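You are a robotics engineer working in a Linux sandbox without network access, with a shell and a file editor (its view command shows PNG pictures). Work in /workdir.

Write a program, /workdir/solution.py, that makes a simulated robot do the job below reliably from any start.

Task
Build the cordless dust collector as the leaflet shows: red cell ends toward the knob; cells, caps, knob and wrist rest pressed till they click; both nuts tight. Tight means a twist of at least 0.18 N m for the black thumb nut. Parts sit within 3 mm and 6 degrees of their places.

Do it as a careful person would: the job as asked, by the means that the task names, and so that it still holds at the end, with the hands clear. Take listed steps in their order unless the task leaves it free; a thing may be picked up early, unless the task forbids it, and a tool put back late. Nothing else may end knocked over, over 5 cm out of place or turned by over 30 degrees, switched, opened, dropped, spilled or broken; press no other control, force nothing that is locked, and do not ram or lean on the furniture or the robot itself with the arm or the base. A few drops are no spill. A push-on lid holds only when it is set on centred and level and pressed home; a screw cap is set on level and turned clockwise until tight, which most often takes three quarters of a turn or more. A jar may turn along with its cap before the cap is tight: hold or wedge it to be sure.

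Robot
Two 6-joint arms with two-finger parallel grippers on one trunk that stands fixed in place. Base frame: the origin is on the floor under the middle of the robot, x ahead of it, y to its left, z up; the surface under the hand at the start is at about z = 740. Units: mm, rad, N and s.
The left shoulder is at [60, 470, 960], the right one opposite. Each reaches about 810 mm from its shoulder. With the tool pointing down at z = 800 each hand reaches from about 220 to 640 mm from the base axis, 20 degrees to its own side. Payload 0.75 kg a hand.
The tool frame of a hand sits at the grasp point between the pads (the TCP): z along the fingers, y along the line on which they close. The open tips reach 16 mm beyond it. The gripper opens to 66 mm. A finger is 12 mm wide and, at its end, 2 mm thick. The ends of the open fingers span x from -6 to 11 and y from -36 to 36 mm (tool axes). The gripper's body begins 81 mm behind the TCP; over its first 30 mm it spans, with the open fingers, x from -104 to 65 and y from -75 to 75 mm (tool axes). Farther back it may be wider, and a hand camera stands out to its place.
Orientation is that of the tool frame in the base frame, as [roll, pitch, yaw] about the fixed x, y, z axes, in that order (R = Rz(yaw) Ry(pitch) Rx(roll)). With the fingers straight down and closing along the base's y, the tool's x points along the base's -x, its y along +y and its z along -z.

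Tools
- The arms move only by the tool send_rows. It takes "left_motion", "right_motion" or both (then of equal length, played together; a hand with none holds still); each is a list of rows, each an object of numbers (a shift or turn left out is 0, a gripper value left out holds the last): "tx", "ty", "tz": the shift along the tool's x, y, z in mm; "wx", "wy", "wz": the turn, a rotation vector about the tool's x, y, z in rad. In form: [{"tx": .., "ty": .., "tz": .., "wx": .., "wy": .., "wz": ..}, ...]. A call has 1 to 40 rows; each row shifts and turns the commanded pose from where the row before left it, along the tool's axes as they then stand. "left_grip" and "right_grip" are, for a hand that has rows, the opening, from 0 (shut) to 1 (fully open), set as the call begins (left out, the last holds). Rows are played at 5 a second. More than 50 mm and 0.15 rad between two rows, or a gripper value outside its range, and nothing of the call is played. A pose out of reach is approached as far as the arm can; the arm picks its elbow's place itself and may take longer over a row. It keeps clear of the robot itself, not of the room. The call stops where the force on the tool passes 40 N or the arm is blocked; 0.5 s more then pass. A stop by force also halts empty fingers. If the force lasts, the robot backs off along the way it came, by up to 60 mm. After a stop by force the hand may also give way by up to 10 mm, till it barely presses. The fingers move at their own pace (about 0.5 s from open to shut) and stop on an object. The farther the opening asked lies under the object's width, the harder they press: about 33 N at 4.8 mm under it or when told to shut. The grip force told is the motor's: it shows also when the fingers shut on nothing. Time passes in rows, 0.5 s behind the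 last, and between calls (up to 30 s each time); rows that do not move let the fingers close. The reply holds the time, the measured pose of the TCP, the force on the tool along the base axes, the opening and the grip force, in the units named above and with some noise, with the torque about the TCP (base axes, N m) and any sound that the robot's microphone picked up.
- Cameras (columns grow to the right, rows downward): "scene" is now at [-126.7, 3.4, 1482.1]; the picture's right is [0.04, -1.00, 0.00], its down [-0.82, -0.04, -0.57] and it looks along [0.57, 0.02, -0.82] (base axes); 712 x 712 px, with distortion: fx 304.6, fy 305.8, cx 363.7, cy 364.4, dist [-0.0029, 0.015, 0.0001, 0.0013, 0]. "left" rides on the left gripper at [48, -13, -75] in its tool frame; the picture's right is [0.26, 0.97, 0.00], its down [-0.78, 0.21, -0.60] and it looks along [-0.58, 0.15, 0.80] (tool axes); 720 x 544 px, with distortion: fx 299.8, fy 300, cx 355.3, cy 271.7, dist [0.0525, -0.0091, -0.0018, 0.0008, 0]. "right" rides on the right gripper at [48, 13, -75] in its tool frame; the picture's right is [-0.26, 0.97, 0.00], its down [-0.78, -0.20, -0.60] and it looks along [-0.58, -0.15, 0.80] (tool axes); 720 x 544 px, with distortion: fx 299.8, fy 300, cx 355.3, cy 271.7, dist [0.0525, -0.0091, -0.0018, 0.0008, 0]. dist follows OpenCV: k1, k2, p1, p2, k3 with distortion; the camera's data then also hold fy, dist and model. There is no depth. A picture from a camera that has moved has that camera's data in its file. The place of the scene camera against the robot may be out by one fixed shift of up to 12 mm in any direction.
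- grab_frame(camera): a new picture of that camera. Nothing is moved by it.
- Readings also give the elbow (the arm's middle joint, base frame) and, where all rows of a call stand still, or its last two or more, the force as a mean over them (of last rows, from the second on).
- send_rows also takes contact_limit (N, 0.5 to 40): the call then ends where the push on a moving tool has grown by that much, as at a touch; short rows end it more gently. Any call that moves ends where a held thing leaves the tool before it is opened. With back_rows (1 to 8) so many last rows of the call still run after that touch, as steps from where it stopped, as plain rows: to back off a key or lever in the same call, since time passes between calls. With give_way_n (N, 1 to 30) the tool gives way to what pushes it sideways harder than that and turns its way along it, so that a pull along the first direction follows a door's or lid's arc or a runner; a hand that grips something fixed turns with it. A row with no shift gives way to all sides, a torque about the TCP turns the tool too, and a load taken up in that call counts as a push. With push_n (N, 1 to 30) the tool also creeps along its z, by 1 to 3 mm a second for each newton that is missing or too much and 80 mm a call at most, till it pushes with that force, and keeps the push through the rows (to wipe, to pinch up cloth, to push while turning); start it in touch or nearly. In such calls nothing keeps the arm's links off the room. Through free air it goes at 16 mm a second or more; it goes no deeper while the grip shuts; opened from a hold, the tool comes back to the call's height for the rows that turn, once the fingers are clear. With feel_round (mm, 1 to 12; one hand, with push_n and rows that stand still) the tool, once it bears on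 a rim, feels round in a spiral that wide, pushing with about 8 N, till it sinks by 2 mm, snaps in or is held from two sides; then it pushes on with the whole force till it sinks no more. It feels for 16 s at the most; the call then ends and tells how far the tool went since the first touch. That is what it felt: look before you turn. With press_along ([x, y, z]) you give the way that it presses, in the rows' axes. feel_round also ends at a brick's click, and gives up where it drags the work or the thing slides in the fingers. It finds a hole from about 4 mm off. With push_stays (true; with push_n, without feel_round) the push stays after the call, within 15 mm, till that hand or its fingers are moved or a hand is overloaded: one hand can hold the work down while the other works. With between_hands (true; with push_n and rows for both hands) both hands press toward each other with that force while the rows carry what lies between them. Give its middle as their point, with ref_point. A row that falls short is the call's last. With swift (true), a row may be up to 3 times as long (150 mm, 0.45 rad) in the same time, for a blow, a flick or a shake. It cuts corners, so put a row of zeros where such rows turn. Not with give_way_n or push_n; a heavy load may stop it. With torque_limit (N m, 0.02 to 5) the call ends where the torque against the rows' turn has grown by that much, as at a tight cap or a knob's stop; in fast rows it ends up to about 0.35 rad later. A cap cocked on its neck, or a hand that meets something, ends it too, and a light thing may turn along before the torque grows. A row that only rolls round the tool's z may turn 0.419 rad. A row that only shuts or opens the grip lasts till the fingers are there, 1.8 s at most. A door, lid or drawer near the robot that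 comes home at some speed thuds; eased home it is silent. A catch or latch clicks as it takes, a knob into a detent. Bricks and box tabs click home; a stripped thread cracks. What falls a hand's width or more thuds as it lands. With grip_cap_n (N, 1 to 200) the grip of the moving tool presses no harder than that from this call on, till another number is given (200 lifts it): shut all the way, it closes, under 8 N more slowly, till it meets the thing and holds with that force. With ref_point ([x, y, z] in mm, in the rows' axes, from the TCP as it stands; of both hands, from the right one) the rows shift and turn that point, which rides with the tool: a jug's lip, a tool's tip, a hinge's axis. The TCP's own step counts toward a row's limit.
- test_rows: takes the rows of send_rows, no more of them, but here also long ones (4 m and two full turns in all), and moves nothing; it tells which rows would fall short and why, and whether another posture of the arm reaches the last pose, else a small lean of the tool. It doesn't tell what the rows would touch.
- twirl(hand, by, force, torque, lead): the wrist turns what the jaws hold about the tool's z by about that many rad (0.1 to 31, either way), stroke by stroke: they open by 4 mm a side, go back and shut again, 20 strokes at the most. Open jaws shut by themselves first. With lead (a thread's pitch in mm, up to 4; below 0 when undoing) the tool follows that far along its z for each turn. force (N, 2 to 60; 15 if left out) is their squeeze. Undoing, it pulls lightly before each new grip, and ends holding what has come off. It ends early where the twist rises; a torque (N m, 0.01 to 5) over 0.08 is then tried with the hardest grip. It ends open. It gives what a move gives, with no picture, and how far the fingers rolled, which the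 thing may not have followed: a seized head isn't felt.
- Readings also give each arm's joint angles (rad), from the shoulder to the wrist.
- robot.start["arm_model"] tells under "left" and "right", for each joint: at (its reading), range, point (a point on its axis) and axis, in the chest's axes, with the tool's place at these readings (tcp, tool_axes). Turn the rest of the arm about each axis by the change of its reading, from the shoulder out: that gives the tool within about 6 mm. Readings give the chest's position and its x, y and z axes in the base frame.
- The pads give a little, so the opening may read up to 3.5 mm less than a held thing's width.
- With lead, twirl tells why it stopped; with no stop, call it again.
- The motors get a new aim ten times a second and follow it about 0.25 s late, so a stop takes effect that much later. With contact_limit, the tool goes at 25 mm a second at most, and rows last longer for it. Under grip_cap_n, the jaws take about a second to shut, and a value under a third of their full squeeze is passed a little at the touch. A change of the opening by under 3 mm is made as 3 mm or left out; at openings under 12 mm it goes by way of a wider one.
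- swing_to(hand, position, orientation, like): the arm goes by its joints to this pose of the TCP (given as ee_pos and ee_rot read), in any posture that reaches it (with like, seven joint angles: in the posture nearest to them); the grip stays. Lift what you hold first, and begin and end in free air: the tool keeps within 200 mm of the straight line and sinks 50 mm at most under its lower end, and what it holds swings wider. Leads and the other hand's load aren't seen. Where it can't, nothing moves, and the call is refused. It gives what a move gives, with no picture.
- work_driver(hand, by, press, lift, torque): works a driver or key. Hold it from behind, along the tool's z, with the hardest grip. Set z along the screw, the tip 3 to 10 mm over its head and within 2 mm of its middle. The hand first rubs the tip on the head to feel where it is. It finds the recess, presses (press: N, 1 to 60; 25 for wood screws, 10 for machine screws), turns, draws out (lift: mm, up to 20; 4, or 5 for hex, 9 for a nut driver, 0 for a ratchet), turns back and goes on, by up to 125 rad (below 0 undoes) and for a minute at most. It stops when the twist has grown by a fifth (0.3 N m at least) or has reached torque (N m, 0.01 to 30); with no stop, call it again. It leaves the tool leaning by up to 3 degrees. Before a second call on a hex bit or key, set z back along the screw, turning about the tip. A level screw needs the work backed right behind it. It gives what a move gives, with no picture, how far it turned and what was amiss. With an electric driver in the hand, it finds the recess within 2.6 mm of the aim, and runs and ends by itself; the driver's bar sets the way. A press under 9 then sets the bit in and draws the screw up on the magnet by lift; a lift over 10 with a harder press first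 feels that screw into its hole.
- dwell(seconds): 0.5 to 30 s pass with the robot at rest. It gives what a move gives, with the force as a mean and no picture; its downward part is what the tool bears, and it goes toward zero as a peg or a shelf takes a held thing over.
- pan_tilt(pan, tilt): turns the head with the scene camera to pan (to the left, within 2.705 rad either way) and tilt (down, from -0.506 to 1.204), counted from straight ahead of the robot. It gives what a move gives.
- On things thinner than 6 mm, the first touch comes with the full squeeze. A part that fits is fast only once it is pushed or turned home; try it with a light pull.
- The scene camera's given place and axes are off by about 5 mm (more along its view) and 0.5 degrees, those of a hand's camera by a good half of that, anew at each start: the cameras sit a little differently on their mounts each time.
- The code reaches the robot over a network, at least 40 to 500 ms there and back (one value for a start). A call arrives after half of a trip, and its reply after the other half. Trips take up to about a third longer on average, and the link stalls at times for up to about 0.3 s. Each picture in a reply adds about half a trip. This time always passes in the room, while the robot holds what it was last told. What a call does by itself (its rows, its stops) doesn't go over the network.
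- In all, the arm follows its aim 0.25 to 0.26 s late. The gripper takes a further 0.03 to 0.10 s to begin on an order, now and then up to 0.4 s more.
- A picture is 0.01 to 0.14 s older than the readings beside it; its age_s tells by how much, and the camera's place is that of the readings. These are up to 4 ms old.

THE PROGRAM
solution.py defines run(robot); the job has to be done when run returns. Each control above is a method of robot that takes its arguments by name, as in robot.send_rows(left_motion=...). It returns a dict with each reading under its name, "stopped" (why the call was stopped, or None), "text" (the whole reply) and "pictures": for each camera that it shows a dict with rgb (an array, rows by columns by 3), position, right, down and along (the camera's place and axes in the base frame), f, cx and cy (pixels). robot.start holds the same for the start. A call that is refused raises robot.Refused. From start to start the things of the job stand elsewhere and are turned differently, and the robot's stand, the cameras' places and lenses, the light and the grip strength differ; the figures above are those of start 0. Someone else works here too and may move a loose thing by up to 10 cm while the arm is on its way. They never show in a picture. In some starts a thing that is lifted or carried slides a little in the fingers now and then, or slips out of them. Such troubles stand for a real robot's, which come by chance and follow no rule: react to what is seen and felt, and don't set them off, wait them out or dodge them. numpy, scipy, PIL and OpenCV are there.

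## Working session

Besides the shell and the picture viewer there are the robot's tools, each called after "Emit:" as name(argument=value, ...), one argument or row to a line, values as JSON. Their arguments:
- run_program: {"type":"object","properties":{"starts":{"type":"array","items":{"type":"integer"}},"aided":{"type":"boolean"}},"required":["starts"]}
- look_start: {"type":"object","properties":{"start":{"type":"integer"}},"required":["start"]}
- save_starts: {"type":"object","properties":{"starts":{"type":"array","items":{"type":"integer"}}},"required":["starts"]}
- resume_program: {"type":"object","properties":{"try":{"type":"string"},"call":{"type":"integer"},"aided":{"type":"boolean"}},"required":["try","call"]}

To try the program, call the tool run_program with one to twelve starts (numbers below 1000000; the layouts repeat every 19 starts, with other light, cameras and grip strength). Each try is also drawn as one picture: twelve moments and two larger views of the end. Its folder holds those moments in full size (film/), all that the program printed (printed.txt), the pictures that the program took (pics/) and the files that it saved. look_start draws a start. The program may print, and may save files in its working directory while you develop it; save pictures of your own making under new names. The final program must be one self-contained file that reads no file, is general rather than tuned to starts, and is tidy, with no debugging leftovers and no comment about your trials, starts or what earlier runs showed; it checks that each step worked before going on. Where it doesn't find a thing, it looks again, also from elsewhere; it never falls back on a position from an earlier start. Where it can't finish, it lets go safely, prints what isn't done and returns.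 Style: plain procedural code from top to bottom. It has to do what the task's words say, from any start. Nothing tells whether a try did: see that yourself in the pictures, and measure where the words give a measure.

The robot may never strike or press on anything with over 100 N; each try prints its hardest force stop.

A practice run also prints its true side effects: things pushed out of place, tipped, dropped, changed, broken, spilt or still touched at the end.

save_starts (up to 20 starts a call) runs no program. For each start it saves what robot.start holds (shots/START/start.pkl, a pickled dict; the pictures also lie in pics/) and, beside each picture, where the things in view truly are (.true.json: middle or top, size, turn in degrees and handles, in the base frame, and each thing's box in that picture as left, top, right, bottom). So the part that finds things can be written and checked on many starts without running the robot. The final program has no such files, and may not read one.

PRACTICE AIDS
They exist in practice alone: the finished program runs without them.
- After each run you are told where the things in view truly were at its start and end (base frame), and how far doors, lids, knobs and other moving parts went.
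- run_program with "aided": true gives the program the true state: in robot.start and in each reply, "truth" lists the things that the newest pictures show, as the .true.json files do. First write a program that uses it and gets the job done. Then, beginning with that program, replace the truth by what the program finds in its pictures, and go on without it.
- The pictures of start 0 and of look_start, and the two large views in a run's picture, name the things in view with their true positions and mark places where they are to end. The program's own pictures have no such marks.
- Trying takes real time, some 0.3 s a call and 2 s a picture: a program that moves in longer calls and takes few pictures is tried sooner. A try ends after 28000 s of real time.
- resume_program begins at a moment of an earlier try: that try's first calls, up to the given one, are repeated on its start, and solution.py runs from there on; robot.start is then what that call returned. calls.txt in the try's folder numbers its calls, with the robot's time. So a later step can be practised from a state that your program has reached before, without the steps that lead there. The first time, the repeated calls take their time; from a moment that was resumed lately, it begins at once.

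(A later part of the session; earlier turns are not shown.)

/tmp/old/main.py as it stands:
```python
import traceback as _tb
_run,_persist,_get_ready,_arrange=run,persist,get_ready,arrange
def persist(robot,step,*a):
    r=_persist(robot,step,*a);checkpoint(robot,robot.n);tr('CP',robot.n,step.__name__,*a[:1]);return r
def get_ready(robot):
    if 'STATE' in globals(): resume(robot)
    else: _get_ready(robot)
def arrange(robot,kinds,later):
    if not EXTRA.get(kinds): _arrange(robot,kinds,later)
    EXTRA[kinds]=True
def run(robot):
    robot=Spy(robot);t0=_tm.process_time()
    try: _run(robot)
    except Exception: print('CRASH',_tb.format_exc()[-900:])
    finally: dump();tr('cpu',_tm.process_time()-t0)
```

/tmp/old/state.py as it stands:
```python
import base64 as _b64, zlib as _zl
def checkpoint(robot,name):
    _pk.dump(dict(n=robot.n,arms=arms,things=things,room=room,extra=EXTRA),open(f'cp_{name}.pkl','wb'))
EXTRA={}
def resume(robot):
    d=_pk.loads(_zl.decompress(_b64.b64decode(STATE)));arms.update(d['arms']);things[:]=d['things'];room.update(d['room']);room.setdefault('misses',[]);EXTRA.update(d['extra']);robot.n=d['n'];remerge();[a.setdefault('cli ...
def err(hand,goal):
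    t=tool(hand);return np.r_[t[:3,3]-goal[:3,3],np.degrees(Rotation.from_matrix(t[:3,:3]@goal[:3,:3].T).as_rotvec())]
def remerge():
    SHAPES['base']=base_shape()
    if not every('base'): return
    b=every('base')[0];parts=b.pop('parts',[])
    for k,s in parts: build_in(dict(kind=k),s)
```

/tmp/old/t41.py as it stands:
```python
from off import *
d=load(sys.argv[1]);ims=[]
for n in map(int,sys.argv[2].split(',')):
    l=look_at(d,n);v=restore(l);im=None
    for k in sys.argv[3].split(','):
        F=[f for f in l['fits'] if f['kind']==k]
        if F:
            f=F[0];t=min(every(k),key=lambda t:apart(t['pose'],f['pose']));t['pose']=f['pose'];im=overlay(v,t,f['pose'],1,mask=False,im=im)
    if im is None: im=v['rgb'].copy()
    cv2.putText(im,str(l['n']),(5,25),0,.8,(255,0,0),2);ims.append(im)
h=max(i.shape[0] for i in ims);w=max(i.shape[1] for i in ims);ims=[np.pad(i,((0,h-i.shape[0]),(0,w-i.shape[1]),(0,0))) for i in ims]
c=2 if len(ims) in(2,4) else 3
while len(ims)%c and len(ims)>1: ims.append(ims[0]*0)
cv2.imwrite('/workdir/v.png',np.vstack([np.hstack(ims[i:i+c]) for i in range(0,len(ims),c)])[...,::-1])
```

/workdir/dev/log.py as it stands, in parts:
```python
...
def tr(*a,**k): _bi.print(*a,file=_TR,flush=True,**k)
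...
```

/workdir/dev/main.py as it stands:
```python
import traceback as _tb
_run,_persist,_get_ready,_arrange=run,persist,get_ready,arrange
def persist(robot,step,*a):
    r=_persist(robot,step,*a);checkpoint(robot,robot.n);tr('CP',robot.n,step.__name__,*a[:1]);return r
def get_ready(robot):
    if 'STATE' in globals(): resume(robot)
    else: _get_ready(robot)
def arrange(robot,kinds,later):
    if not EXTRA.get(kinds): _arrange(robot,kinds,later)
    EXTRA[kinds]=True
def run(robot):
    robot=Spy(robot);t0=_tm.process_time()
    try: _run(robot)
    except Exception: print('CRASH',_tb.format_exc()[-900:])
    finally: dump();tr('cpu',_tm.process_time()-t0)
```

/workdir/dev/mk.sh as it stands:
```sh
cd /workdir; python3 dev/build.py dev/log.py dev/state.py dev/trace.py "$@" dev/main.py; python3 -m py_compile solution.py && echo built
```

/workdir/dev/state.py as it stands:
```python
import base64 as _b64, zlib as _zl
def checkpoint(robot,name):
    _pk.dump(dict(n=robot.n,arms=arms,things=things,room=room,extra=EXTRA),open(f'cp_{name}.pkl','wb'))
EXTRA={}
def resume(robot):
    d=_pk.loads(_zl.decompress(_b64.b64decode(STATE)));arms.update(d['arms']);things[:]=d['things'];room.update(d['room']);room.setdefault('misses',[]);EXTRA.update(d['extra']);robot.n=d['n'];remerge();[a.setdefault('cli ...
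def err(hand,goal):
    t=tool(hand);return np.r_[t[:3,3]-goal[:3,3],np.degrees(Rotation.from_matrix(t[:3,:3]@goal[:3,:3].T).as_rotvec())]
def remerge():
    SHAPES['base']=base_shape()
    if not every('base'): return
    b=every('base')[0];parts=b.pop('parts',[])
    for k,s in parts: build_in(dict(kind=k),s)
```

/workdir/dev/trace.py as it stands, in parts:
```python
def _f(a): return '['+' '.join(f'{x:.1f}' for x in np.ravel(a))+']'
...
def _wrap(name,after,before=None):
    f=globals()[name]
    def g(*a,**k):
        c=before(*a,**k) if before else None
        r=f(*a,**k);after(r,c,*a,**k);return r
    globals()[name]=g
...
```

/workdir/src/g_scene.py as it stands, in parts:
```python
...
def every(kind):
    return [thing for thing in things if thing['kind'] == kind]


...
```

```bash
cd /workdir; ls runs/038_start50/ | head -50; sed -n '/CP 512/,$p' runs/038_start50/trace.txt | head -90 | cut -c1-220
```

```text
calls.txt
cp_161.pkl
cp_28.pkl
cp_315.pkl
cp_359.pkl
cp_43.pkl
cp_431.pkl
cp_469.pkl
cp_512.pkl
cp_574.pkl
cp_712.pkl
cp_92.pkl
film
film.png
log.pkl
pics
printed.txt
solution.py
trace.txt
CP 512 install cell
PLAN cell cost 0.3 right lean 4 along 0 [449.6 -219.0] ->  [-18.0 -54.0] call 512 t 932.1
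 grasp 520 [0.7 0.9 0.5 0.1 -0.2 0.1] 16.5
  TEXT 525 heard: thud
DROPPED 526 cell [422.8 -128.5 878.0]
## 526 Trying again: let go on purpose.
TRUTH [350.0 -150.0 749.0] tilt 54 yaw 179.0 [332.0 -102.0 773.0] tilt 11 yaw 0.0 [399.0 -250.0 753.0] tilt 128 yaw 83.0
 confirm 534 cell False 0.07/3 [423.9 -127.9 768.8] [0.0 0.0 0.0] tilt 0.0
 confirm 539 cell False 0.13/6 [588.0 198.0 756.0] [0.0 0.0 0.0] tilt 0.0
 confirm 543 cell True 1.00/47 [348.0 -146.0 748.8] [1.2 -0.7 -1.3] tilt 2.0
PLAN cell cost 24.4 right lean 2 along 0 [349.2 -146.7] ->  [-18.0 -54.0] call 543 t 995.4
  TEXT 548 row 4 (right hand): the force on the tool passed its limit at 40 N (the readings are from after the stop)
## 548 Trying again: the fingers did not get down beside the cell.
PLAN cell cost 29.4 right lean 1 along 0 [347.9 -147.9] ->  [-18.0 -54.0] call 554 t 1019.7
## 558 Trying again: the fingers did not get down beside the cell.
  TEXT 559 row 1 (right hand): the force on the tool passed its limit at 52 N (the readings are from after the stop)
PLAN cell cost 34.4 right lean 2 along 0 [347.9 -147.7] ->  [-18.0 -54.0] call 564 t 1042.4
## 568 Trying again: the fingers did not get down beside the cell.
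  TEXT 569 row 2 (right hand): the force on the tool passed its limit at 55 N (the readings are from after the stop)
SKIPPED cell
CP 574 install cell
PLAN cell cost 39.4 right lean 2 along 0 [347.4 -147.6] ->  [56.0 -54.0] call 574 t 1065.2
## 579 Trying again: the fingers did not get down beside the cell.
  TEXT 580 row 2 (right hand): the force on the tool passed its limit at 56 N (the readings are from after the stop)
PLAN cell cost 44.4 right lean 1 along 0 [347.4 -147.6] ->  [56.0 -54.0] call 585 t 1088.6
  TEXT 590 row 4 (right hand): the force on the tool passed its limit at 44 N (the readings are from after the stop)
## 590 Trying again: the fingers did not get down beside the cell.
PLAN cell cost 47.9 right lean 9 along 15 [347.4 -147.6] ->  [56.0 -54.0] call 596 t 1112.9
## 601 Trying again: the fingers did not get down beside the cell.
PLAN cell cost 48.0 right lean 8 along -15 [348.1 -148.0] ->  [56.0 -54.0] call 606 t 1135.9
  TEXT 612 row 4 (right hand): the force on the tool passed its limit at 40 N (the readings are from after the stop)
  TEXT 613 row 4 (right hand): the force on the tool passed its limit at 44 N (the readings are from after the stop)
## 613 Trying again: the fingers did not get down beside the cell.
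PLAN cell cost 49.3 right lean 2 along 0 [349.8 -147.5] ->  [56.0 -54.0] call 619 t 1162.0
  TEXT 624 row 4 (right hand): the force on the tool passed its limit at 40 N (the readings are from after the stop)
## 624 Trying again: the fingers did not get down beside the cell.
PLAN cell cost 52.9 right lean 9 along 15 [348.3 -147.7] ->  [56.0 -54.0] call 630 t 1186.3
  TEXT 637 row 3 (right hand): the force on the tool passed its limit at 47 N (the readings are from after the stop)
## 637 Trying again: the fingers did not get down beside the cell.
PLAN cell cost 52.9 right lean 7 along -15 [347.7 -147.7] ->  [56.0 -54.0] call 643 t 1212.7
## 648 Trying again: the fingers did not get down beside the cell.
  TEXT 649 row 2 (right hand): the force on the tool passed its limit at 54 N (the readings are from after the stop)
PLAN cell cost 54.3 right lean 2 along 0 [349.7 -147.7] ->  [56.0 -54.0] call 654 t 1235.3
## 659 Trying again: the fingers did not get down beside the cell.
  TEXT 660 row 2 (right hand): the force on the tool passed its limit at 50 N (the readings are from after the stop)
PLAN cell cost 39.3 right lean 6 along 15 [348.0 -147.3] ->  [56.0 -54.0] call 665 t 1258.7
  TEXT 670 row 4 (right hand): the force on the tool passed its limit at 40 N (the readings are from after the stop)
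  TEXT 671 row 4 (right hand): the force on the tool passed its limit at 47 N (the readings are from after the stop)
## 671 Trying again: the fingers did not get down beside the cell.
PLAN cell cost 57.9 right lean 9 along -15 [350.0 -147.8] ->  [56.0 -54.0] call 677 t 1284.2
  TEXT 684 row 4 (right hand): the force on the tool passed its limit at 45 N (the readings are from after the stop)
## 684 Trying again: the fingers did not get down beside the cell.
PLAN cell cost 59.3 right lean 3 along 0 [350.4 -147.7] ->  [56.0 -54.0] call 690 t 1309.6
## 695 Trying again: the fingers did not get down beside the cell.
  TEXT 696 row 2 (right hand): the force on the tool passed its limit at 54 N (the readings are from after the stop)
PLAN cell cost 62.8 right lean 9 along 15 [348.1 -147.5] ->  [56.0 -54.0] call 701 t 1333.0
## 708 Trying again: the fingers did not get down beside the cell.
## 708 Gave up: the fingers did not get down beside the cell. Not fitted: cell, knob, rest, housing, filter, grille, nut.
  TEXT 709 row 2 (right hand): the force on the tool passed its limit at 54 N (the readings are from after the stop)
CP 712 free_hands
cpu 45.596010281999995
```

```bash
cd /workdir; bash dev/mk.sh runs/038_start50/cp_574.pkl
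```

```text
built
```

Emit:
resume_program(
  try="038_start50",
  call=574,
  aided=true,
)

```text
start 50: the program ran to its end; ended at 2466 s after 791 calls; force stops 3, the hardest at 55 N; side effects: none; picture: runs/039_start50/film.png
truly, at the start (base frame, mm): collector base middle [442.0, -28.0, 793.0], turned 4.0 degrees; fan rotor middle [700.0, -345.0, 749.0], turned 95.0 degrees; fan rotor middle [597.0, -309.0, 753.0], turned -90.0 degrees; fan rotor middle [597.0, -397.0, 753.0], turned -90.0 degrees; fan housing middle [599.0, 316.0, 780.0], turned -89.0 degrees; pleated filter middle [487.0, 313.0, 764.0], turned -89.0 degrees; collector grille middle [379.0, 310.0, 760.0], turned -89.0 degrees; rotor cap middle [522.0, -202.0, 751.0], turned -90.0 degrees; rotor cap middle [522.0, -245.0, 751.0], turned -90.0 degrees; rotor cap middle [522.0, -288.0, 751.0], turned -90.0 degrees; battery cell middle [450.0, -222.0, 757.0], turned -90.0 degrees; battery cell middle [450.0, -310.0, 757.0], turned -90.0 degrees; battery cell middle [450.0, -398.0, 757.0], turned -90.0 degrees; black thumb nut middle [513.0, -358.0, 751.0], turned -51.0 degrees; black thumb nut middle [393.0, -469.0, 747.0], turned 22.0 degrees; wrist rest middle [362.0, -310.0, 767.0], turned -90.0 degrees
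truly, at the end (base frame, mm): collector base middle [394.0, -51.0, 793.0], turned -7.0 degrees; fan rotor middle [614.0, -133.0, 749.0], turned -155.0 degrees; fan housing middle [381.0, -9.0, 796.0], turned 173.0 degrees; pleated filter middle [382.0, -10.0, 818.0], turned -7.0 degrees; collector grille middle [380.0, -9.0, 840.0], turned -7.0 degrees; battery cell middle [418.0, -261.0, 753.0], turned 87.0 degrees; black thumb nut middle [492.0, -23.0, 842.0], turned -82.0 degrees; black thumb nut middle [269.0, 4.0, 842.0], turned 142.0 degrees; wrist rest middle [369.0, -103.0, 783.0], turned 173.0 degrees; speed knob middle [512.0, -120.0, 771.0], turned -161.0 degrees; blue collector part tray middle [476.0, -318.0, 749.0], turned -89.0 degrees
591 Trying again: the fingers did not get down beside the cell.
614 Trying again: the fingers did not get down beside the cell.
1127 Trying again: the base is not where it was.
1162 Trying again: the base is not where it was.
1199 Trying again: the base is not where it was.
1331 Trying again: the base is not where it was.
1362 The dust collector is built.
```

```bash
cd /workdir; cut -c1-230 runs/039_start50/trace.txt | head -220
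```

```text
CP 574 get_ready
CP 574 arrange ('rotor', 'cap', 'cell', 'knob', 'rest')
PLAN cell cost 43.6 right lean 17 along 15 [347.4 -147.6] ->  [56.0 -54.0] call 574 t 1065.3
PLAN cell cost 29.3 right lean 3 along 0 [350.7 -164.8] ->  [56.0 -54.0] call 584 t 1082.0
 notice 587 cell True 1.00/68 [350.7 -164.8 746.3] [-2.5 18.0 1.6] tilt 0.0
## 591 Trying again: the fingers did not get down beside the cell.
PLAN cell cost 35.9 right lean 8 along 0 [348.2 -146.8] ->  [56.0 -54.0] call 596 t 1107.8
PLAN cell cost 29.4 right lean 3 along 0 [349.6 -165.1] ->  [56.0 -54.0] call 606 t 1125.0
 notice 609 cell True 0.97/67 [349.6 -165.1 746.1] [-0.6 15.2 1.6] tilt 0.0
## 614 Trying again: the fingers did not get down beside the cell.
PLAN cell cost 32.6 right lean 8 along 0 [349.0 -149.9] ->  [56.0 -54.0] call 619 t 1152.1
PLAN cell cost 29.4 right lean 2 along 0 [350.3 -167.3] ->  [56.0 -54.0] call 629 t 1168.7
 notice 632 cell True 0.96/67 [350.3 -167.3 746.8] [-1.3 12.1 0.5] tilt 1.0
 grasp 640 [1.9 -0.1 0.0 0.3 -0.3 -0.2] 16.5
  push 5 652 [0.3 -0.3 6.2] -> [0.3 -0.8 4.9] F [-0.9 -3.3 5.7]
  TEXT 654 heard: snap
  push 10 654 [0.8 -0.2 3.9] -> [0.6 -0.8 -0.6] F [4.8 1.8 10.1]
CP 657 install cell
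PLAN knob cost 0.7 right lean 15 along 0 [522.2 -416.5] ->  [126.0 -54.0] call 657 t 1208.8
 grasp 667 [0.9 0.5 -0.9 -0.1 -0.1 0.1] 22.9
  push 5 679 [1.6 0.1 10.3] -> [-1.2 -2.3 3.9] F [1.1 -0.5 3.4]
  push 10 682 [-0.2 -0.5 1.5] -> [0.0 -1.0 0.9] F [5.5 3.0 13.4]
  TEXT 683 heard: snap
  push 18 683 [0.0 -1.0 0.9] -> [-0.2 -1.9 0.1] F [5.2 0.8 18.0]
CP 686 install knob
PLAN rest cost 0.1 right lean 0 along 0 [358.0 -306.0] ->  [-18.0 -54.0] call 686 t 1249.1
 notice 689 rest True 0.80/77 [358.0 -306.0 744.0] [2.5 -21.9 0.5] tilt 0.0
 grasp 694 [1.6 -1.3 0.0 0.0 -0.5 -0.1] 55.5
  push 5 705 [-0.3 -0.2 12.8] -> [-0.3 -0.7 10.0] F [-2.4 -3.5 1.7]
  push 10 708 [-0.0 0.4 1.4] -> [0.0 0.2 1.3] F [4.3 1.3 15.2]
  TEXT 709 heard: snap
  push 18 709 [0.0 0.2 1.3] -> [0.3 -0.2 -0.1] F [1.3 -1.6 18.2]
CP 712 install rest
DRAG? 0.7 2 (10+100j) 12.9
CP 712 arrange ('housing', 'filter', 'grille', 'nut')
PLAN housing cost 0.4 left lean 8 along 0 [600.0 332.0] ->  [-18.0 40.0] call 712 t 1284.6
 notice 716 housing True 0.95/162 [600.0 332.0 744.0] [-2.8 -12.7 -0.5] tilt 0.0
 grasp 722 [0.1 0.8 1.0 0.1 0.1 -0.1] 3.4
  push 5 734 [0.0 0.3 84.4] -> [-0.5 1.4 78.4] F [-1.4 3.4 0.4]
  sway 0.04 737 [0.9 0.9 72.2] -> [-0.7 1.0 63.7 0.7 0.9 -0.0] F [-7.1 11.3 -3.1]
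  push 4 745 [-0.1 0.8 1.0] -> [0.4 1.1 -0.6] F [1.5 -2.6 5.0]
  off_seat 749 housing 0.7 0.89/144 [0.5 -0.5 0.0 -0.2 -0.1 -0.1] 
CP 749 install housing
PLAN filter cost 0.5 left lean 8 along 0 [484.0 320.0] ->  [-18.0 40.0] call 749 t 1345.0
 grasp 755 [0.7 0.2 -0.3 -0.1 -0.1 -0.3] 4.8
  push 5 766 [-0.9 0.5 22.0] -> [-2.1 1.9 19.3] F [1.0 -0.2 3.6]
  push 4 770 [0.8 -0.2 1.1] -> [0.6 0.1 1.1] F [2.3 -3.4 7.9]
  off_seat 774 filter 1.2 1.00/104 [0.3 -0.4 0.8 -0.0 -0.2 -0.0] 
CP 774 install filter
PLAN grille cost 0.5 left lean 8 along 0 [378.0 318.0] ->  [-18.0 40.0] call 774 t 1378.7
 grasp 781 [0.3 0.7 -0.3 0.0 -0.3 0.0] 7.3
  base 0.00/0 [-0.0 0.0 -0.3 0.2 0.1 0.0]
  push 5 793 [-0.9 -0.5 15.0] -> [-2.0 1.1 5.7] F [-3.9 8.6 -1.8]
  push 4 796 [-0.7 -0.7 1.9] -> [-1.2 -0.1 1.0] F [-4.1 7.9 7.2]
  off_seat 800 grille 2.2 0.92/281 [-1.8 -0.2 1.4 -0.5 -0.2 -0.1] 
CP 800 install grille
PLAN nut cost 1.7 right lean 21 along 0 [512.4 -354.4] ->  [94.5 40.0] call 800 t 1413.0
 notice 803 nut True 0.94/46 [512.4 -354.4 746.0] [-0.2 -8.6 1.1] tilt 0.0
 grasp 808 [1.2 -0.5 -0.1 -0.2 0.1 -0.1] 24.8
  push 5 820 [0.2 -0.8 10.5] -> [-0.6 -2.1 6.8] F [1.5 0.7 4.1]
  push 4 822 [-0.3 -1.8 6.5] -> [-0.4 -2.0 6.5] F [-5.6 -5.7 10.4]
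STROKE right 27 1.61
  base 0.94/90 [-0.7 0.4 0.1 -0.0 -0.3 -0.7]
 grasp 831 [-0.1 -1.1 1.5 0.3 0.1 -0.5] 24.5
  stroke 832 h 5.9 0.60/33 turned 1.54 False tq 0.14 moved [-0.5 0.1 -1.4] base [421.3 -41.5 -1.3]
 grasp 842 [-0.2 -2.1 0.5 -0.2 0.2 0.0] 24.3
  stroke 843 h 5.5 0.66/33 turned 1.55 False tq 0.13 moved [0.1 0.3 -1.8] base [419.7 -40.9 -1.2]
 grasp 853 [0.8 -1.0 -2.8 0.0 -0.1 -0.2] 24.2
  stroke 854 h 4.9 0.62/34 turned 1.55 False tq 0.15 moved [0.1 -0.7 -1.3] base [418.1 -42.3 -1.3]
 grasp 863 [0.5 -0.9 -1.4 -0.2 -0.1 -0.1] 24.3
  stroke 864 h 4.6 0.53/26 turned 1.56 False tq 0.17 moved [1.2 -1.0 -1.3] base [417.4 -42.1 -1.3]
 grasp 872 [0.7 0.6 0.2 -0.1 -0.1 0.0] 24.2
  stroke 873 h 4.5 0.56/30 turned 1.56 False tq 0.2 moved [3.6 -5.4 -1.0] base [416.7 -41.3 -1.6]
 grasp 885 [0.7 -0.5 0.1 0.0 -0.1 0.0] 24.2
  stroke 886 h 4.1 0.56/31 turned 1.55 False tq 0.21 moved [2.4 -2.6 -1.4] base [416.0 -42.4 -2.0]
 grasp 894 [0.6 -0.7 -0.3 -0.4 -0.1 0.2] 24.2
  stroke 895 h 3.8 0.50/27 turned 1.56 False tq 0.14 moved [3.0 -3.0 -1.1] base [416.0 -42.3 -1.9]
 grasp 904 [1.2 -1.3 -0.9 -0.2 -0.1 -0.2] 24.2
  stroke 905 h 3.4 0.53/27 turned 1.55 False tq 0.1 moved [1.3 -1.4 -1.2] base [415.3 -43.1 -2.2]
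 grasp 914 [1.0 -0.1 -0.6 -0.0 -0.1 -0.1] 24.2
  stroke 915 h 3.2 0.52/28 turned 1.56 False tq 0.19 moved [2.4 -4.7 -1.4] base [415.2 -43.1 -2.2]
 grasp 926 [1.5 1.0 -1.0 0.4 0.0 -0.0] 24.2
  stroke 927 h 2.9 0.58/32 turned 1.56 False tq 0.18 moved [4.0 -5.3 -1.4] base [414.8 -44.0 -2.7]
 grasp 936 [1.1 -0.0 0.9 0.1 -0.2 -0.2] 24.2
  stroke 937 h 2.8 0.53/29 turned 1.57 False tq 0.08 moved [3.0 -4.1 -1.3] base [414.5 -45.1 -2.8]
 grasp 945 [0.5 -0.6 0.9 -0.2 0.1 -0.2] 24.2
  stroke 946 h 2.3 0.55/30 turned 1.56 False tq 0.13 moved [1.5 -1.9 -1.6] base [414.0 -46.4 -3.1]
 grasp 956 [0.9 -0.7 1.3 0.2 -0.3 -0.1] 24.2
  stroke 957 h 2.3 0.59/30 turned 1.56 False tq 0.18 moved [1.5 -2.0 -1.1] base [413.7 -46.5 -3.0]
 grasp 965 [-0.1 -1.0 0.1 -0.0 0.1 -0.1] 24.2
  stroke 966 h 1.9 0.64/35 turned 1.56 False tq 0.16 moved [1.0 -1.3 -1.9] base [413.4 -47.1 -3.1]
 grasp 976 [0.9 -0.2 -0.7 -0.1 -0.1 -0.2] 24.2
  stroke 977 h 1.8 0.51/26 turned 1.56 False tq 0.18 moved [1.9 -2.3 -1.5] base [412.1 -46.3 -3.4]
 grasp 986 [0.7 0.6 0.1 0.3 -0.3 -0.1] 24.2
  stroke 987 h 2.5 0.64/35 turned 1.56 False tq 0.18 moved [2.9 -4.6 -1.5] base [411.9 -46.1 -3.4]
 grasp 996 [0.8 -0.5 -1.1 0.1 -0.0 -0.0] 24.2
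  stroke 997 h 2.3 0.73/38 turned 1.56 False tq 0.17 moved [1.7 -1.7 -1.3] base [410.9 -47.2 -3.7]
 grasp 1006 [0.9 0.3 0.6 0.2 -0.4 0.2] 24.2
  stroke 1007 h 2.0 0.60/32 turned 1.56 False tq 0.17 moved [2.6 -3.4 -1.3] base [410.6 -47.3 -3.7]
 grasp 1015 [0.6 -0.7 -0.7 -0.1 -0.0 -0.2] 24.2
  stroke 1016 h 1.8 0.72/39 turned 1.55 False tq 0.2 moved [0.8 -1.0 -1.6] base [410.1 -48.6 -3.8]
 grasp 1024 [1.0 -0.6 0.5 -0.3 -0.2 -0.1] 24.2
  stroke 1025 h 1.4 0.60/31 turned 1.56 False tq 0.16 moved [1.2 -1.5 -1.4] base [409.6 -48.8 -3.8]
 grasp 1034 [0.7 0.0 -2.7 -0.1 0.2 0.1] 24.2
  stroke 1035 h 1.3 0.67/37 turned 1.56 False tq 0.2 moved [0.9 -2.8 -1.2] base [409.3 -49.3 -3.9]
 grasp 1046 [-0.3 -1.0 -2.0 -0.2 0.4 0.1] 24.2
  stroke 1047 h 1.0 0.82/41 turned 1.56 False tq 0.18 moved [0.1 -0.5 -1.3] base [408.8 -50.4 -4.1]
  base 0.74/75 [-2.2 -0.1 -0.3 0.0 -0.0 -0.2]
 grasp 1055 [0.6 -0.0 -0.6 -0.1 -0.0 0.0] 24.2
  stroke 1056 h 1.1 0.81/44 turned 1.56 False tq 0.2 moved [1.2 -3.2 -1.3] base [406.6 -50.4 -4.3]
 grasp 1064 [0.3 0.3 0.4 -0.0 -0.2 0.0] 24.2
  stroke 1065 h 0.7 0.81/44 turned 1.55 False tq 0.29 moved [1.5 -2.3 -1.3] base [406.0 -51.1 -4.6]
 grasp 1075 [1.4 0.2 -2.0 -0.1 -0.1 -0.1] 24.2
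  stroke 1076 h 0.4 0.73/38 turned 1.55 False tq 0.53 moved [-1.4 -3.9 -1.4] base [404.9 -51.3 -4.6]
 grasp 1086 [0.8 -0.4 0.6 0.1 -0.2 -0.2] 24.5
  TEXT 1087 row 10 (right hand): the torque grew by the amount asked
  stroke 1087 h 0.2 0.62/34 turned 0.64 True tq -0.22 moved [-2.2 -4.9 -1.1] base [404.7 -52.0 -5.0]
 grasp 1096 [0.5 -1.2 1.2 -0.3 0.2 -0.1] 24.5
  stroke 1112 h 0.3 0.73/41 turned 1.12 True tq 0.48 0.42 0.36 0.24 0.18 0.28 0.46 0.42 0.4 0.31 0.32 0.22 0.29 0.44 0.52 0.56 moved [-1.3 -1.7 -3.9] base [404.6 -51.9 -5.2]
CP 1114 install nut
PLAN nut cost 0.1 right lean 0 along 0 [393.8 -466.4] ->  [-130.5 40.0] call 1114 t 1911.7
 grasp 1122 [1.4 -0.7 0.0 -0.2 -0.2 -0.4] 24.6
## 1127 Trying again: the base is not where it was.
  base 0.73/233 [0.1 -4.1 0.4 0.0 0.4 1.0]
PLAN nut cost 0.1 right lean 0 along 0 [395.1 -466.5] ->  [-130.5 40.0] call 1140 t 1957.2
 grasp 1146 [1.7 -0.7 0.0 -0.1 0.2 0.1] 24.3
  held 1.00/45 [-0.2 -0.6 -0.7 -2.1 0.0 0.0]
  base 0.51/135 [0.0 -0.0 -0.0 0.0 0.0 -0.0]
  push 5 1157 [-0.6 0.2 11.6] -> [-0.5 0.2 11.7] F [2.3 4.7 11.8]
  TEXT 1158 the right : [-0.3, -1.9, -0.3]
  base 0.47/112 [0.7 0.1 0.5 0.0 -0.2 0.0]
## 1162 Trying again: the base is not where it was.
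PLAN nut cost 0.1 right lean 0 along 0 [395.5 -467.4] ->  [-130.5 40.0] call 1175 t 2028.0
 grasp 1182 [2.9 -1.4 0.7 -0.2 -0.5 0.2] 24.2
  base 0.52/145 [-0.3 -0.4 -0.2 0.0 0.1 -0.0]
  push 5 1194 [-0.3 0.3 11.8] -> [-0.1 0.2 11.9] F [0.4 -0.5 11.9]
  TEXT 1195 the right : [-0.2, 0.4, -0.2]
  base 0.51/122 [0.9 0.2 0.8 -0.0 -0.4 0.1]
## 1199 Trying again: the base is not where it was.
PLAN nut cost 0.2 right lean 0 along 0 [397.3 -467.8] ->  [-130.5 40.0] call 1212 t 2099.7
 grasp 1221 [0.3 0.5 -0.3 -0.0 -0.1 0.0] 24.2
  base 0.53/140 [0.0 0.2 -0.2 -0.0 0.0 0.0]
  push 5 1231 [0.8 -1.2 9.7] -> [0.6 -1.8 5.6] F [1.5 3.2 5.6]
  push 4 1233 [0.8 -1.6 5.5] -> [0.8 -1.7 5.6] F [-1.9 -5.2 15.3]
STROKE left 0 5.74
 grasp 1244 [0.6 -0.6 -1.3 -0.2 -0.1 0.4] 24.2
  stroke 1246 h 5.0 0.69/37 turned 5.60 False tq 0.13 0.17 moved [0.3 0.2 -1.1] base [402.7 -56.3 -4.1]
 grasp 1256 [0.1 0.3 -2.4 0.3 0.2 -0.1] 24.6
  stroke 1258 h 4.1 0.75/39 turned 5.60 False tq 0.13 0.09 moved [-0.1 0.8 -0.8] base [402.5 -56.2 -4.1]
 grasp 1269 [0.4 -0.9 -1.1 0.0 0.1 0.1] 24.8
  stroke 1271 h 3.4 0.74/37 turned 5.60 False tq 0.13 0.13 moved [0.2 -0.0 -0.9] base [402.0 -55.3 -4.3]
 grasp 1281 [0.1 -0.0 -0.6 -0.2 -0.1 0.1] 24.4
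  stroke 1283 h 2.7 0.69/35 turned 5.60 False tq 0.12 0.15 moved [-0.1 -0.2 -1.0] base [402.1 -55.6 -4.3]
 grasp 1294 [0.5 -1.2 -0.3 -0.3 -0.2 -0.1] 24.8
  stroke 1297 h 1.7 0.73/37 turned 5.67 False tq 0.15 0.12 0.17 moved [0.4 1.0 -0.9] base [401.9 -55.5 -4.3]
 grasp 1308 [-0.1 -0.1 -0.7 0.1 0.2 -0.0] 24.8
  stroke 1311 h 1.0 0.66/33 turned 5.67 False tq 0.16 0.18 0.11 moved [-0.6 0.2 -1.1] base [401.7 -55.0 -4.4]
 grasp 1322 [0.4 -0.9 -0.2 -0.1 -0.1 -0.1] 24.8
  TEXT 1324 row 40 (left hand): the held thing left the tool
  stroke 1324 h -0.3 0.64/32 turned 5.59 True tq 0.12 -0.01 moved [9.4 1.4 0.6] base [401.1 -54.9 -4.4]
## 1331 Trying again: the base is not where it was.
  base 0.75/214 [-7.5 5.9 -0.5 0.3 0.0 -2.1]
STROKE right 0 5.74
  base 0.81/64 [-1.7 -2.4 -1.0 0.1 -0.1 -0.6]
 grasp 1344 [1.2 0.4 1.0 0.3 -0.1 -0.4] 24.4
  TEXT 1345 row 4 (right hand): the torque grew by the amount asked
  stroke 1345 h 0.1 0.83/45 turned 0.22 True tq -0.24 moved [0.1 0.0 -0.2] base [392.2 -50.6 -7.1]
 grasp 1356 [0.1 -0.4 -0.4 -0.3 -0.0 -0.1] 24.8
  stroke 1360 h 0.3 0.89/49 turned 0.26 True tq 0.22 0.27 0.42 0.6 moved [-0.4 0.1 -0.6] base [391.7 -49.8 -7.2]
CP 1362 install nut
## 1362 The dust collector is built.
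CP 1365 free_hands
cpu 23.262060813
```

View /workdir/runs/039_start50/film.png

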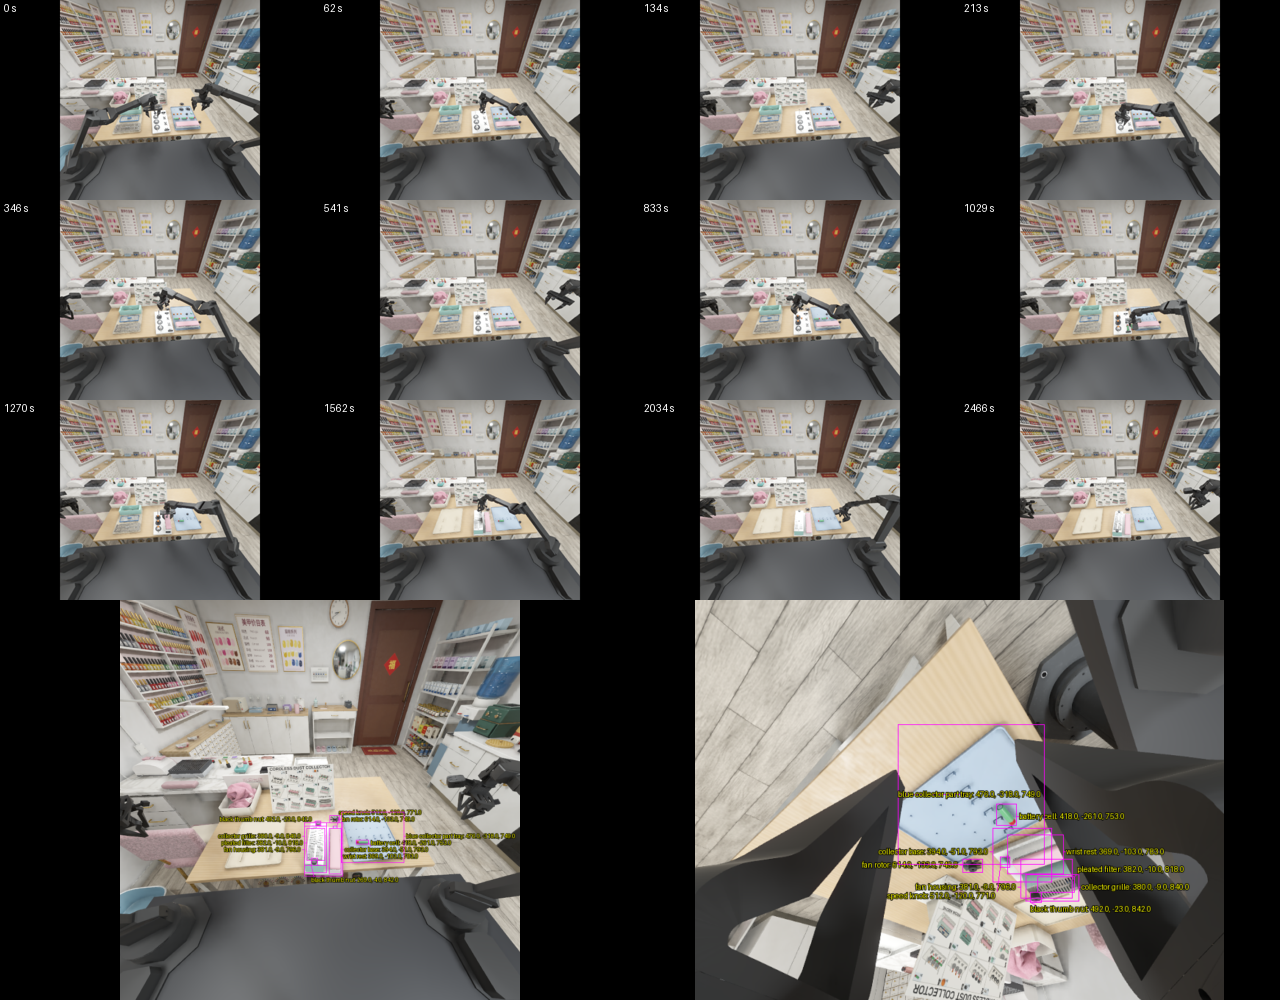

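```bash
cd /workdir; ls -la --time-style=full-iso runs/039_start50 | head -30; grep -n "DREW" dev/trace.py runs/039_start50/solution.py | cut -c1-200; cat dev/t41.py
```

```text
total 11176
drwxr-xr-x  4 agent agent    4096 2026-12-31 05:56:05.621762680 +0000 .
drwxr-xr-x 73 agent agent    4096 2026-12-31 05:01:45.505661881 +0000 ..
-rw-r--r--  1 agent agent   31249 1970-01-01 00:00:00.000000000 +0000 calls.txt
-rw-r--r--  1 agent agent  440897 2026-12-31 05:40:49.403839481 +0000 cp_1114.pkl
-rw-r--r--  1 agent agent  440885 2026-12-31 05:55:14.959331674 +0000 cp_1362.pkl
-rw-r--r--  1 agent agent  440885 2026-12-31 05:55:20.037195957 +0000 cp_1365.pkl
-rw-r--r--  1 agent agent  441250 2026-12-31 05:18:00.470354159 +0000 cp_574.pkl
-rw-r--r--  1 agent agent  440752 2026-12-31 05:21:00.703072881 +0000 cp_657.pkl
-rw-r--r--  1 agent agent  440737 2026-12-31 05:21:59.970992124 +0000 cp_686.pkl
-rw-r--r--  1 agent agent  440769 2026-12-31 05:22:51.369701020 +0000 cp_712.pkl
-rw-r--r--  1 agent agent  440921 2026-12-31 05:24:23.545370336 +0000 cp_749.pkl
-rw-r--r--  1 agent agent  440915 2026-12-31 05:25:10.058465802 +0000 cp_774.pkl
-rw-r--r--  1 agent agent  440909 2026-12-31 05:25:55.165989711 +0000 cp_800.pkl
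drwxr-xr-x  2 agent agent    4096 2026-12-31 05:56:05.557762678 +0000 film
-rw-r--r--  1 agent agent 1285269 1970-01-01 00:00:00.000000000 +0000 film.png
-rw-r--r--  1 agent agent 5543360 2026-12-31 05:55:20.113761273 +0000 log.pkl
drwxr-xr-x  2 agent agent   12288 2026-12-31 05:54:57.111836137 +0000 pics
-rw-r--r--  1 agent agent     358 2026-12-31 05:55:14.959331674 +0000 printed.txt
-rw-r--r--  1 agent agent  112484 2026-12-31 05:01:45.509236480 +0000 solution.py
-rw-r--r--  1 agent agent   11034 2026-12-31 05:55:20.121761273 +0000 trace.txt
from off import *
ims=[];cache={}
for item in sys.argv[2].split(','):
    run,n=item.split(':') if ':' in item else (sys.argv[1],item);n=int(n)
    d=cache.get(run) or load(run);cache={run:d};room.update(d['room'])
    l=look_at(d,n);v=restore(l);im=None
    for k in sys.argv[3].split(','):
        F=[f for f in l['fits'] if f['kind']==k]
        if F:
            f=max(F,key=lambda f:f['share']*(f['count']>=12));t=min(every(k) or [dict(kind=k,pose=f['pose'])],key=lambda t:apart(t['pose'],f['pose']))
            if apart(t['pose'],f['pose'])>40: t=dict(kind=k)
            t['pose']=f['pose'];im=overlay(v,t,f['pose'],1,mask=False,im=im)
    if im is None: im=v['rgb'].copy()
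    cv2.putText(im,str(l['n']),(5,25),0,.8,(255,0,0),2);ims.append(im)
h=max(i.shape[0] for i in ims);w=max(i.shape[1] for i in ims);ims=[np.pad(i,((0,h-i.shape[0]),(0,w-i.shape[1]),(0,0))) for i in ims]
c=2 if len(ims) in(2,4) else 3
while len(ims)%c and len(ims)>1: ims.append(ims[0]*0)
o=np.vstack([np.hstack(ims[i:i+c]) for i in range(0,len(ims),c)])[...,::-1]
if o.shape[1]>1500: o=cv2.resize(o,None,fx=1500/o.shape[1],fy=1500/o.shape[1],interpolation=cv2.INTER_AREA)
cv2.imwrite('/workdir/v.png',o)
```

```bash
cd /workdir; ls -la --time-style=full-iso dev/trace.py solution.py src/; grep -c draw_out dev/trace.py solution.py; tail -22 dev/trace.py | cut -c1-200
```

```text
-rw-r--r-- 1 agent agent   4470 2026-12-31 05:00:38.808471980 +0000 dev/trace.py
-rw-r--r-- 1 agent agent 112484 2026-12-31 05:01:11.509215612 +0000 solution.py

src/:
total 112
drwxr-xr-x  2 agent agent  4096 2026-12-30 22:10:12.492805256 +0000 .
drwxr-xr-x 11 agent agent  4096 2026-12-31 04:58:55.725656632 +0000 ..
-rw-r--r--  1 agent agent  1989 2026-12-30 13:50:02.013633222 +0000 a_geometry.py
-rw-r--r--  1 agent agent  8118 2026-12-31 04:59:50.280180685 +0000 b_arm.py
-rw-r--r--  1 agent agent  6016 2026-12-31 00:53:19.384749740 +0000 c_shapes.py
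-rw-r--r--  1 agent agent 13648 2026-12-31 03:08:54.268523649 +0000 d_vision.py
-rw-r--r--  1 agent agent  7448 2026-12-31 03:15:30.318663658 +0000 e_find.py
-rw-r--r--  1 agent agent  7843 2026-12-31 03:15:30.318451068 +0000 f_moves.py
-rw-r--r--  1 agent agent 12557 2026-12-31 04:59:50.283064373 +0000 g_scene.py
-rw-r--r--  1 agent agent 12032 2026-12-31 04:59:50.284677061 +0000 h_plan.py
-rw-r--r--  1 agent agent 16770 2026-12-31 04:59:50.286439960 +0000 i_hands.py
-rw-r--r--  1 agent agent  3704 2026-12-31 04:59:50.286960269 +0000 j_job.py
dev/trace.py:0
solution.py:2
    if _best()['share']<.6 or _big(c,every('base')[0]['pose'],2,.7): tr('  base',_lastfit(),_d(c,every('base')[0]['pose']))
_wrap('notice_base',_nb,lambda v,reach=0:every('base')[0]['pose'])
def _aa(r,c,robot,h,seat,loaded=False): GOAL[h]=r;e=err(h,r);e[2]<4 and tr('  at',_f(e))
_wrap('aim_at',_aa)
_wrap('push',lambda r,c,robot,h,g,f,**k:tr(f'  push {f}',robot.n,_f(c),'->',_f(err(h,GOAL.get(h,g))[:3]),'F',_f(arms[h]['force'])),lambda robot,h,g,f,**k:err(h,GOAL.get(h,g))[:3])
_KEYS=('stops so far','clock','left_','right_','left j','right j','chest','head')
def _pl(r,c,robot,h,*a,**k):
    t=[l for l in r['text'].split('\n') if l.strip() and not l.startswith(_KEYS)]
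    if t: tr('  TEXT',robot.n,' | '.join(t).replace('; the commanded pose is now the measured one','').replace('it sank and bears again, or is held from two sides','sank').replace('tool went since the
_wrap('play',_pl)
_wrap('sway',lambda r,c,robot,h,g,t:tr(f'  sway {t}',robot.n,_f(c),'->',_f(err(h,GOAL.get(h,g))),'F',_f(arms[h]['force'])),lambda robot,h,g,t:err(h,GOAL.get(h,g))[:3])
_wrap('off_seat',lambda r,c,robot,h,t,seat:tr('  off_seat',robot.n,t['kind'],round(r,1),_lastfit(),_d(every('base')[0]['pose']@seat,LOG[-1]['fits'][-1]['pose']),'clicked' if arms[h]['clicked'] else ''
_wrap('poke',lambda r,c,robot,h,t:tr('  poked',robot.n,arms[h]['clicked']))
_wrap('longest_stroke',lambda r,c,p:tr('STROKE',r[0],round(np.degrees(np.arccos(-r[1][0][2,2]))),len(r[1])*.07))
def _fo(r,c,robot,h,poses,gently):
    n=[t for t in every('nut') if t.get('threaded')][0];b=every('base')[0]['pose']
    tq=[round(k['reply'][h+'_ft_torque'][2],2) for k in CALLS if k['n']>c[1]]
    tr('  stroke',robot.n,f"h {(inv(b@n['seat'])@n['pose'])[2,3]:.1f}",_lastfit(),f"turned {(.3-yaw_of(tool(h)@inv(c[0])))%(2*PI)-.3:.2f}",r,'tq',*tq,'moved',_f((tool(h)@at(z=13.3)-c[0]@at(z=13.3))[:3
_wrap('turn_nut',_fo,lambda robot,h,*a,**k:(tool(h),robot.n))
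_wrap('find_missing',lambda r,c,v,kinds:len(things)>c and tr('FOUND',v['hand'],*[t['kind']+_f(t['pose'][:3,3]) for t in things[c:]]),lambda v,k:len(things))
_wrap('learn_arms',lambda r,c,*a:tr('CALIB',len(r),_f(np.sqrt((r**2).mean(0)))))
_wrap('trace_base',lambda r,c,v:tr('TRACED',_d(c,every('base')[0]['pose'])),lambda v:every('base')[0]['pose'])
```

```bash
cd /workdir/dev; python3 t41.py 039_start50 1127,1154,1159,1331 base
```

```text
(no output)
```

```bash
cd /workdir; cat >> dev/trace.py <<'E'
_wrap('draw_out',lambda r,c,robot,t:tr(' DREW',robot.n,_f(c[:3,3]),'->',_f(t['pose'][:3,3])),lambda robot,t:t['pose'])
_wrap('search',lambda r,c,robot,k:tr(' SEARCHED',robot.n,k,[_f(t['pose'][:3,3]) for t in every(k)]))
E
```

```text
(no output)
```

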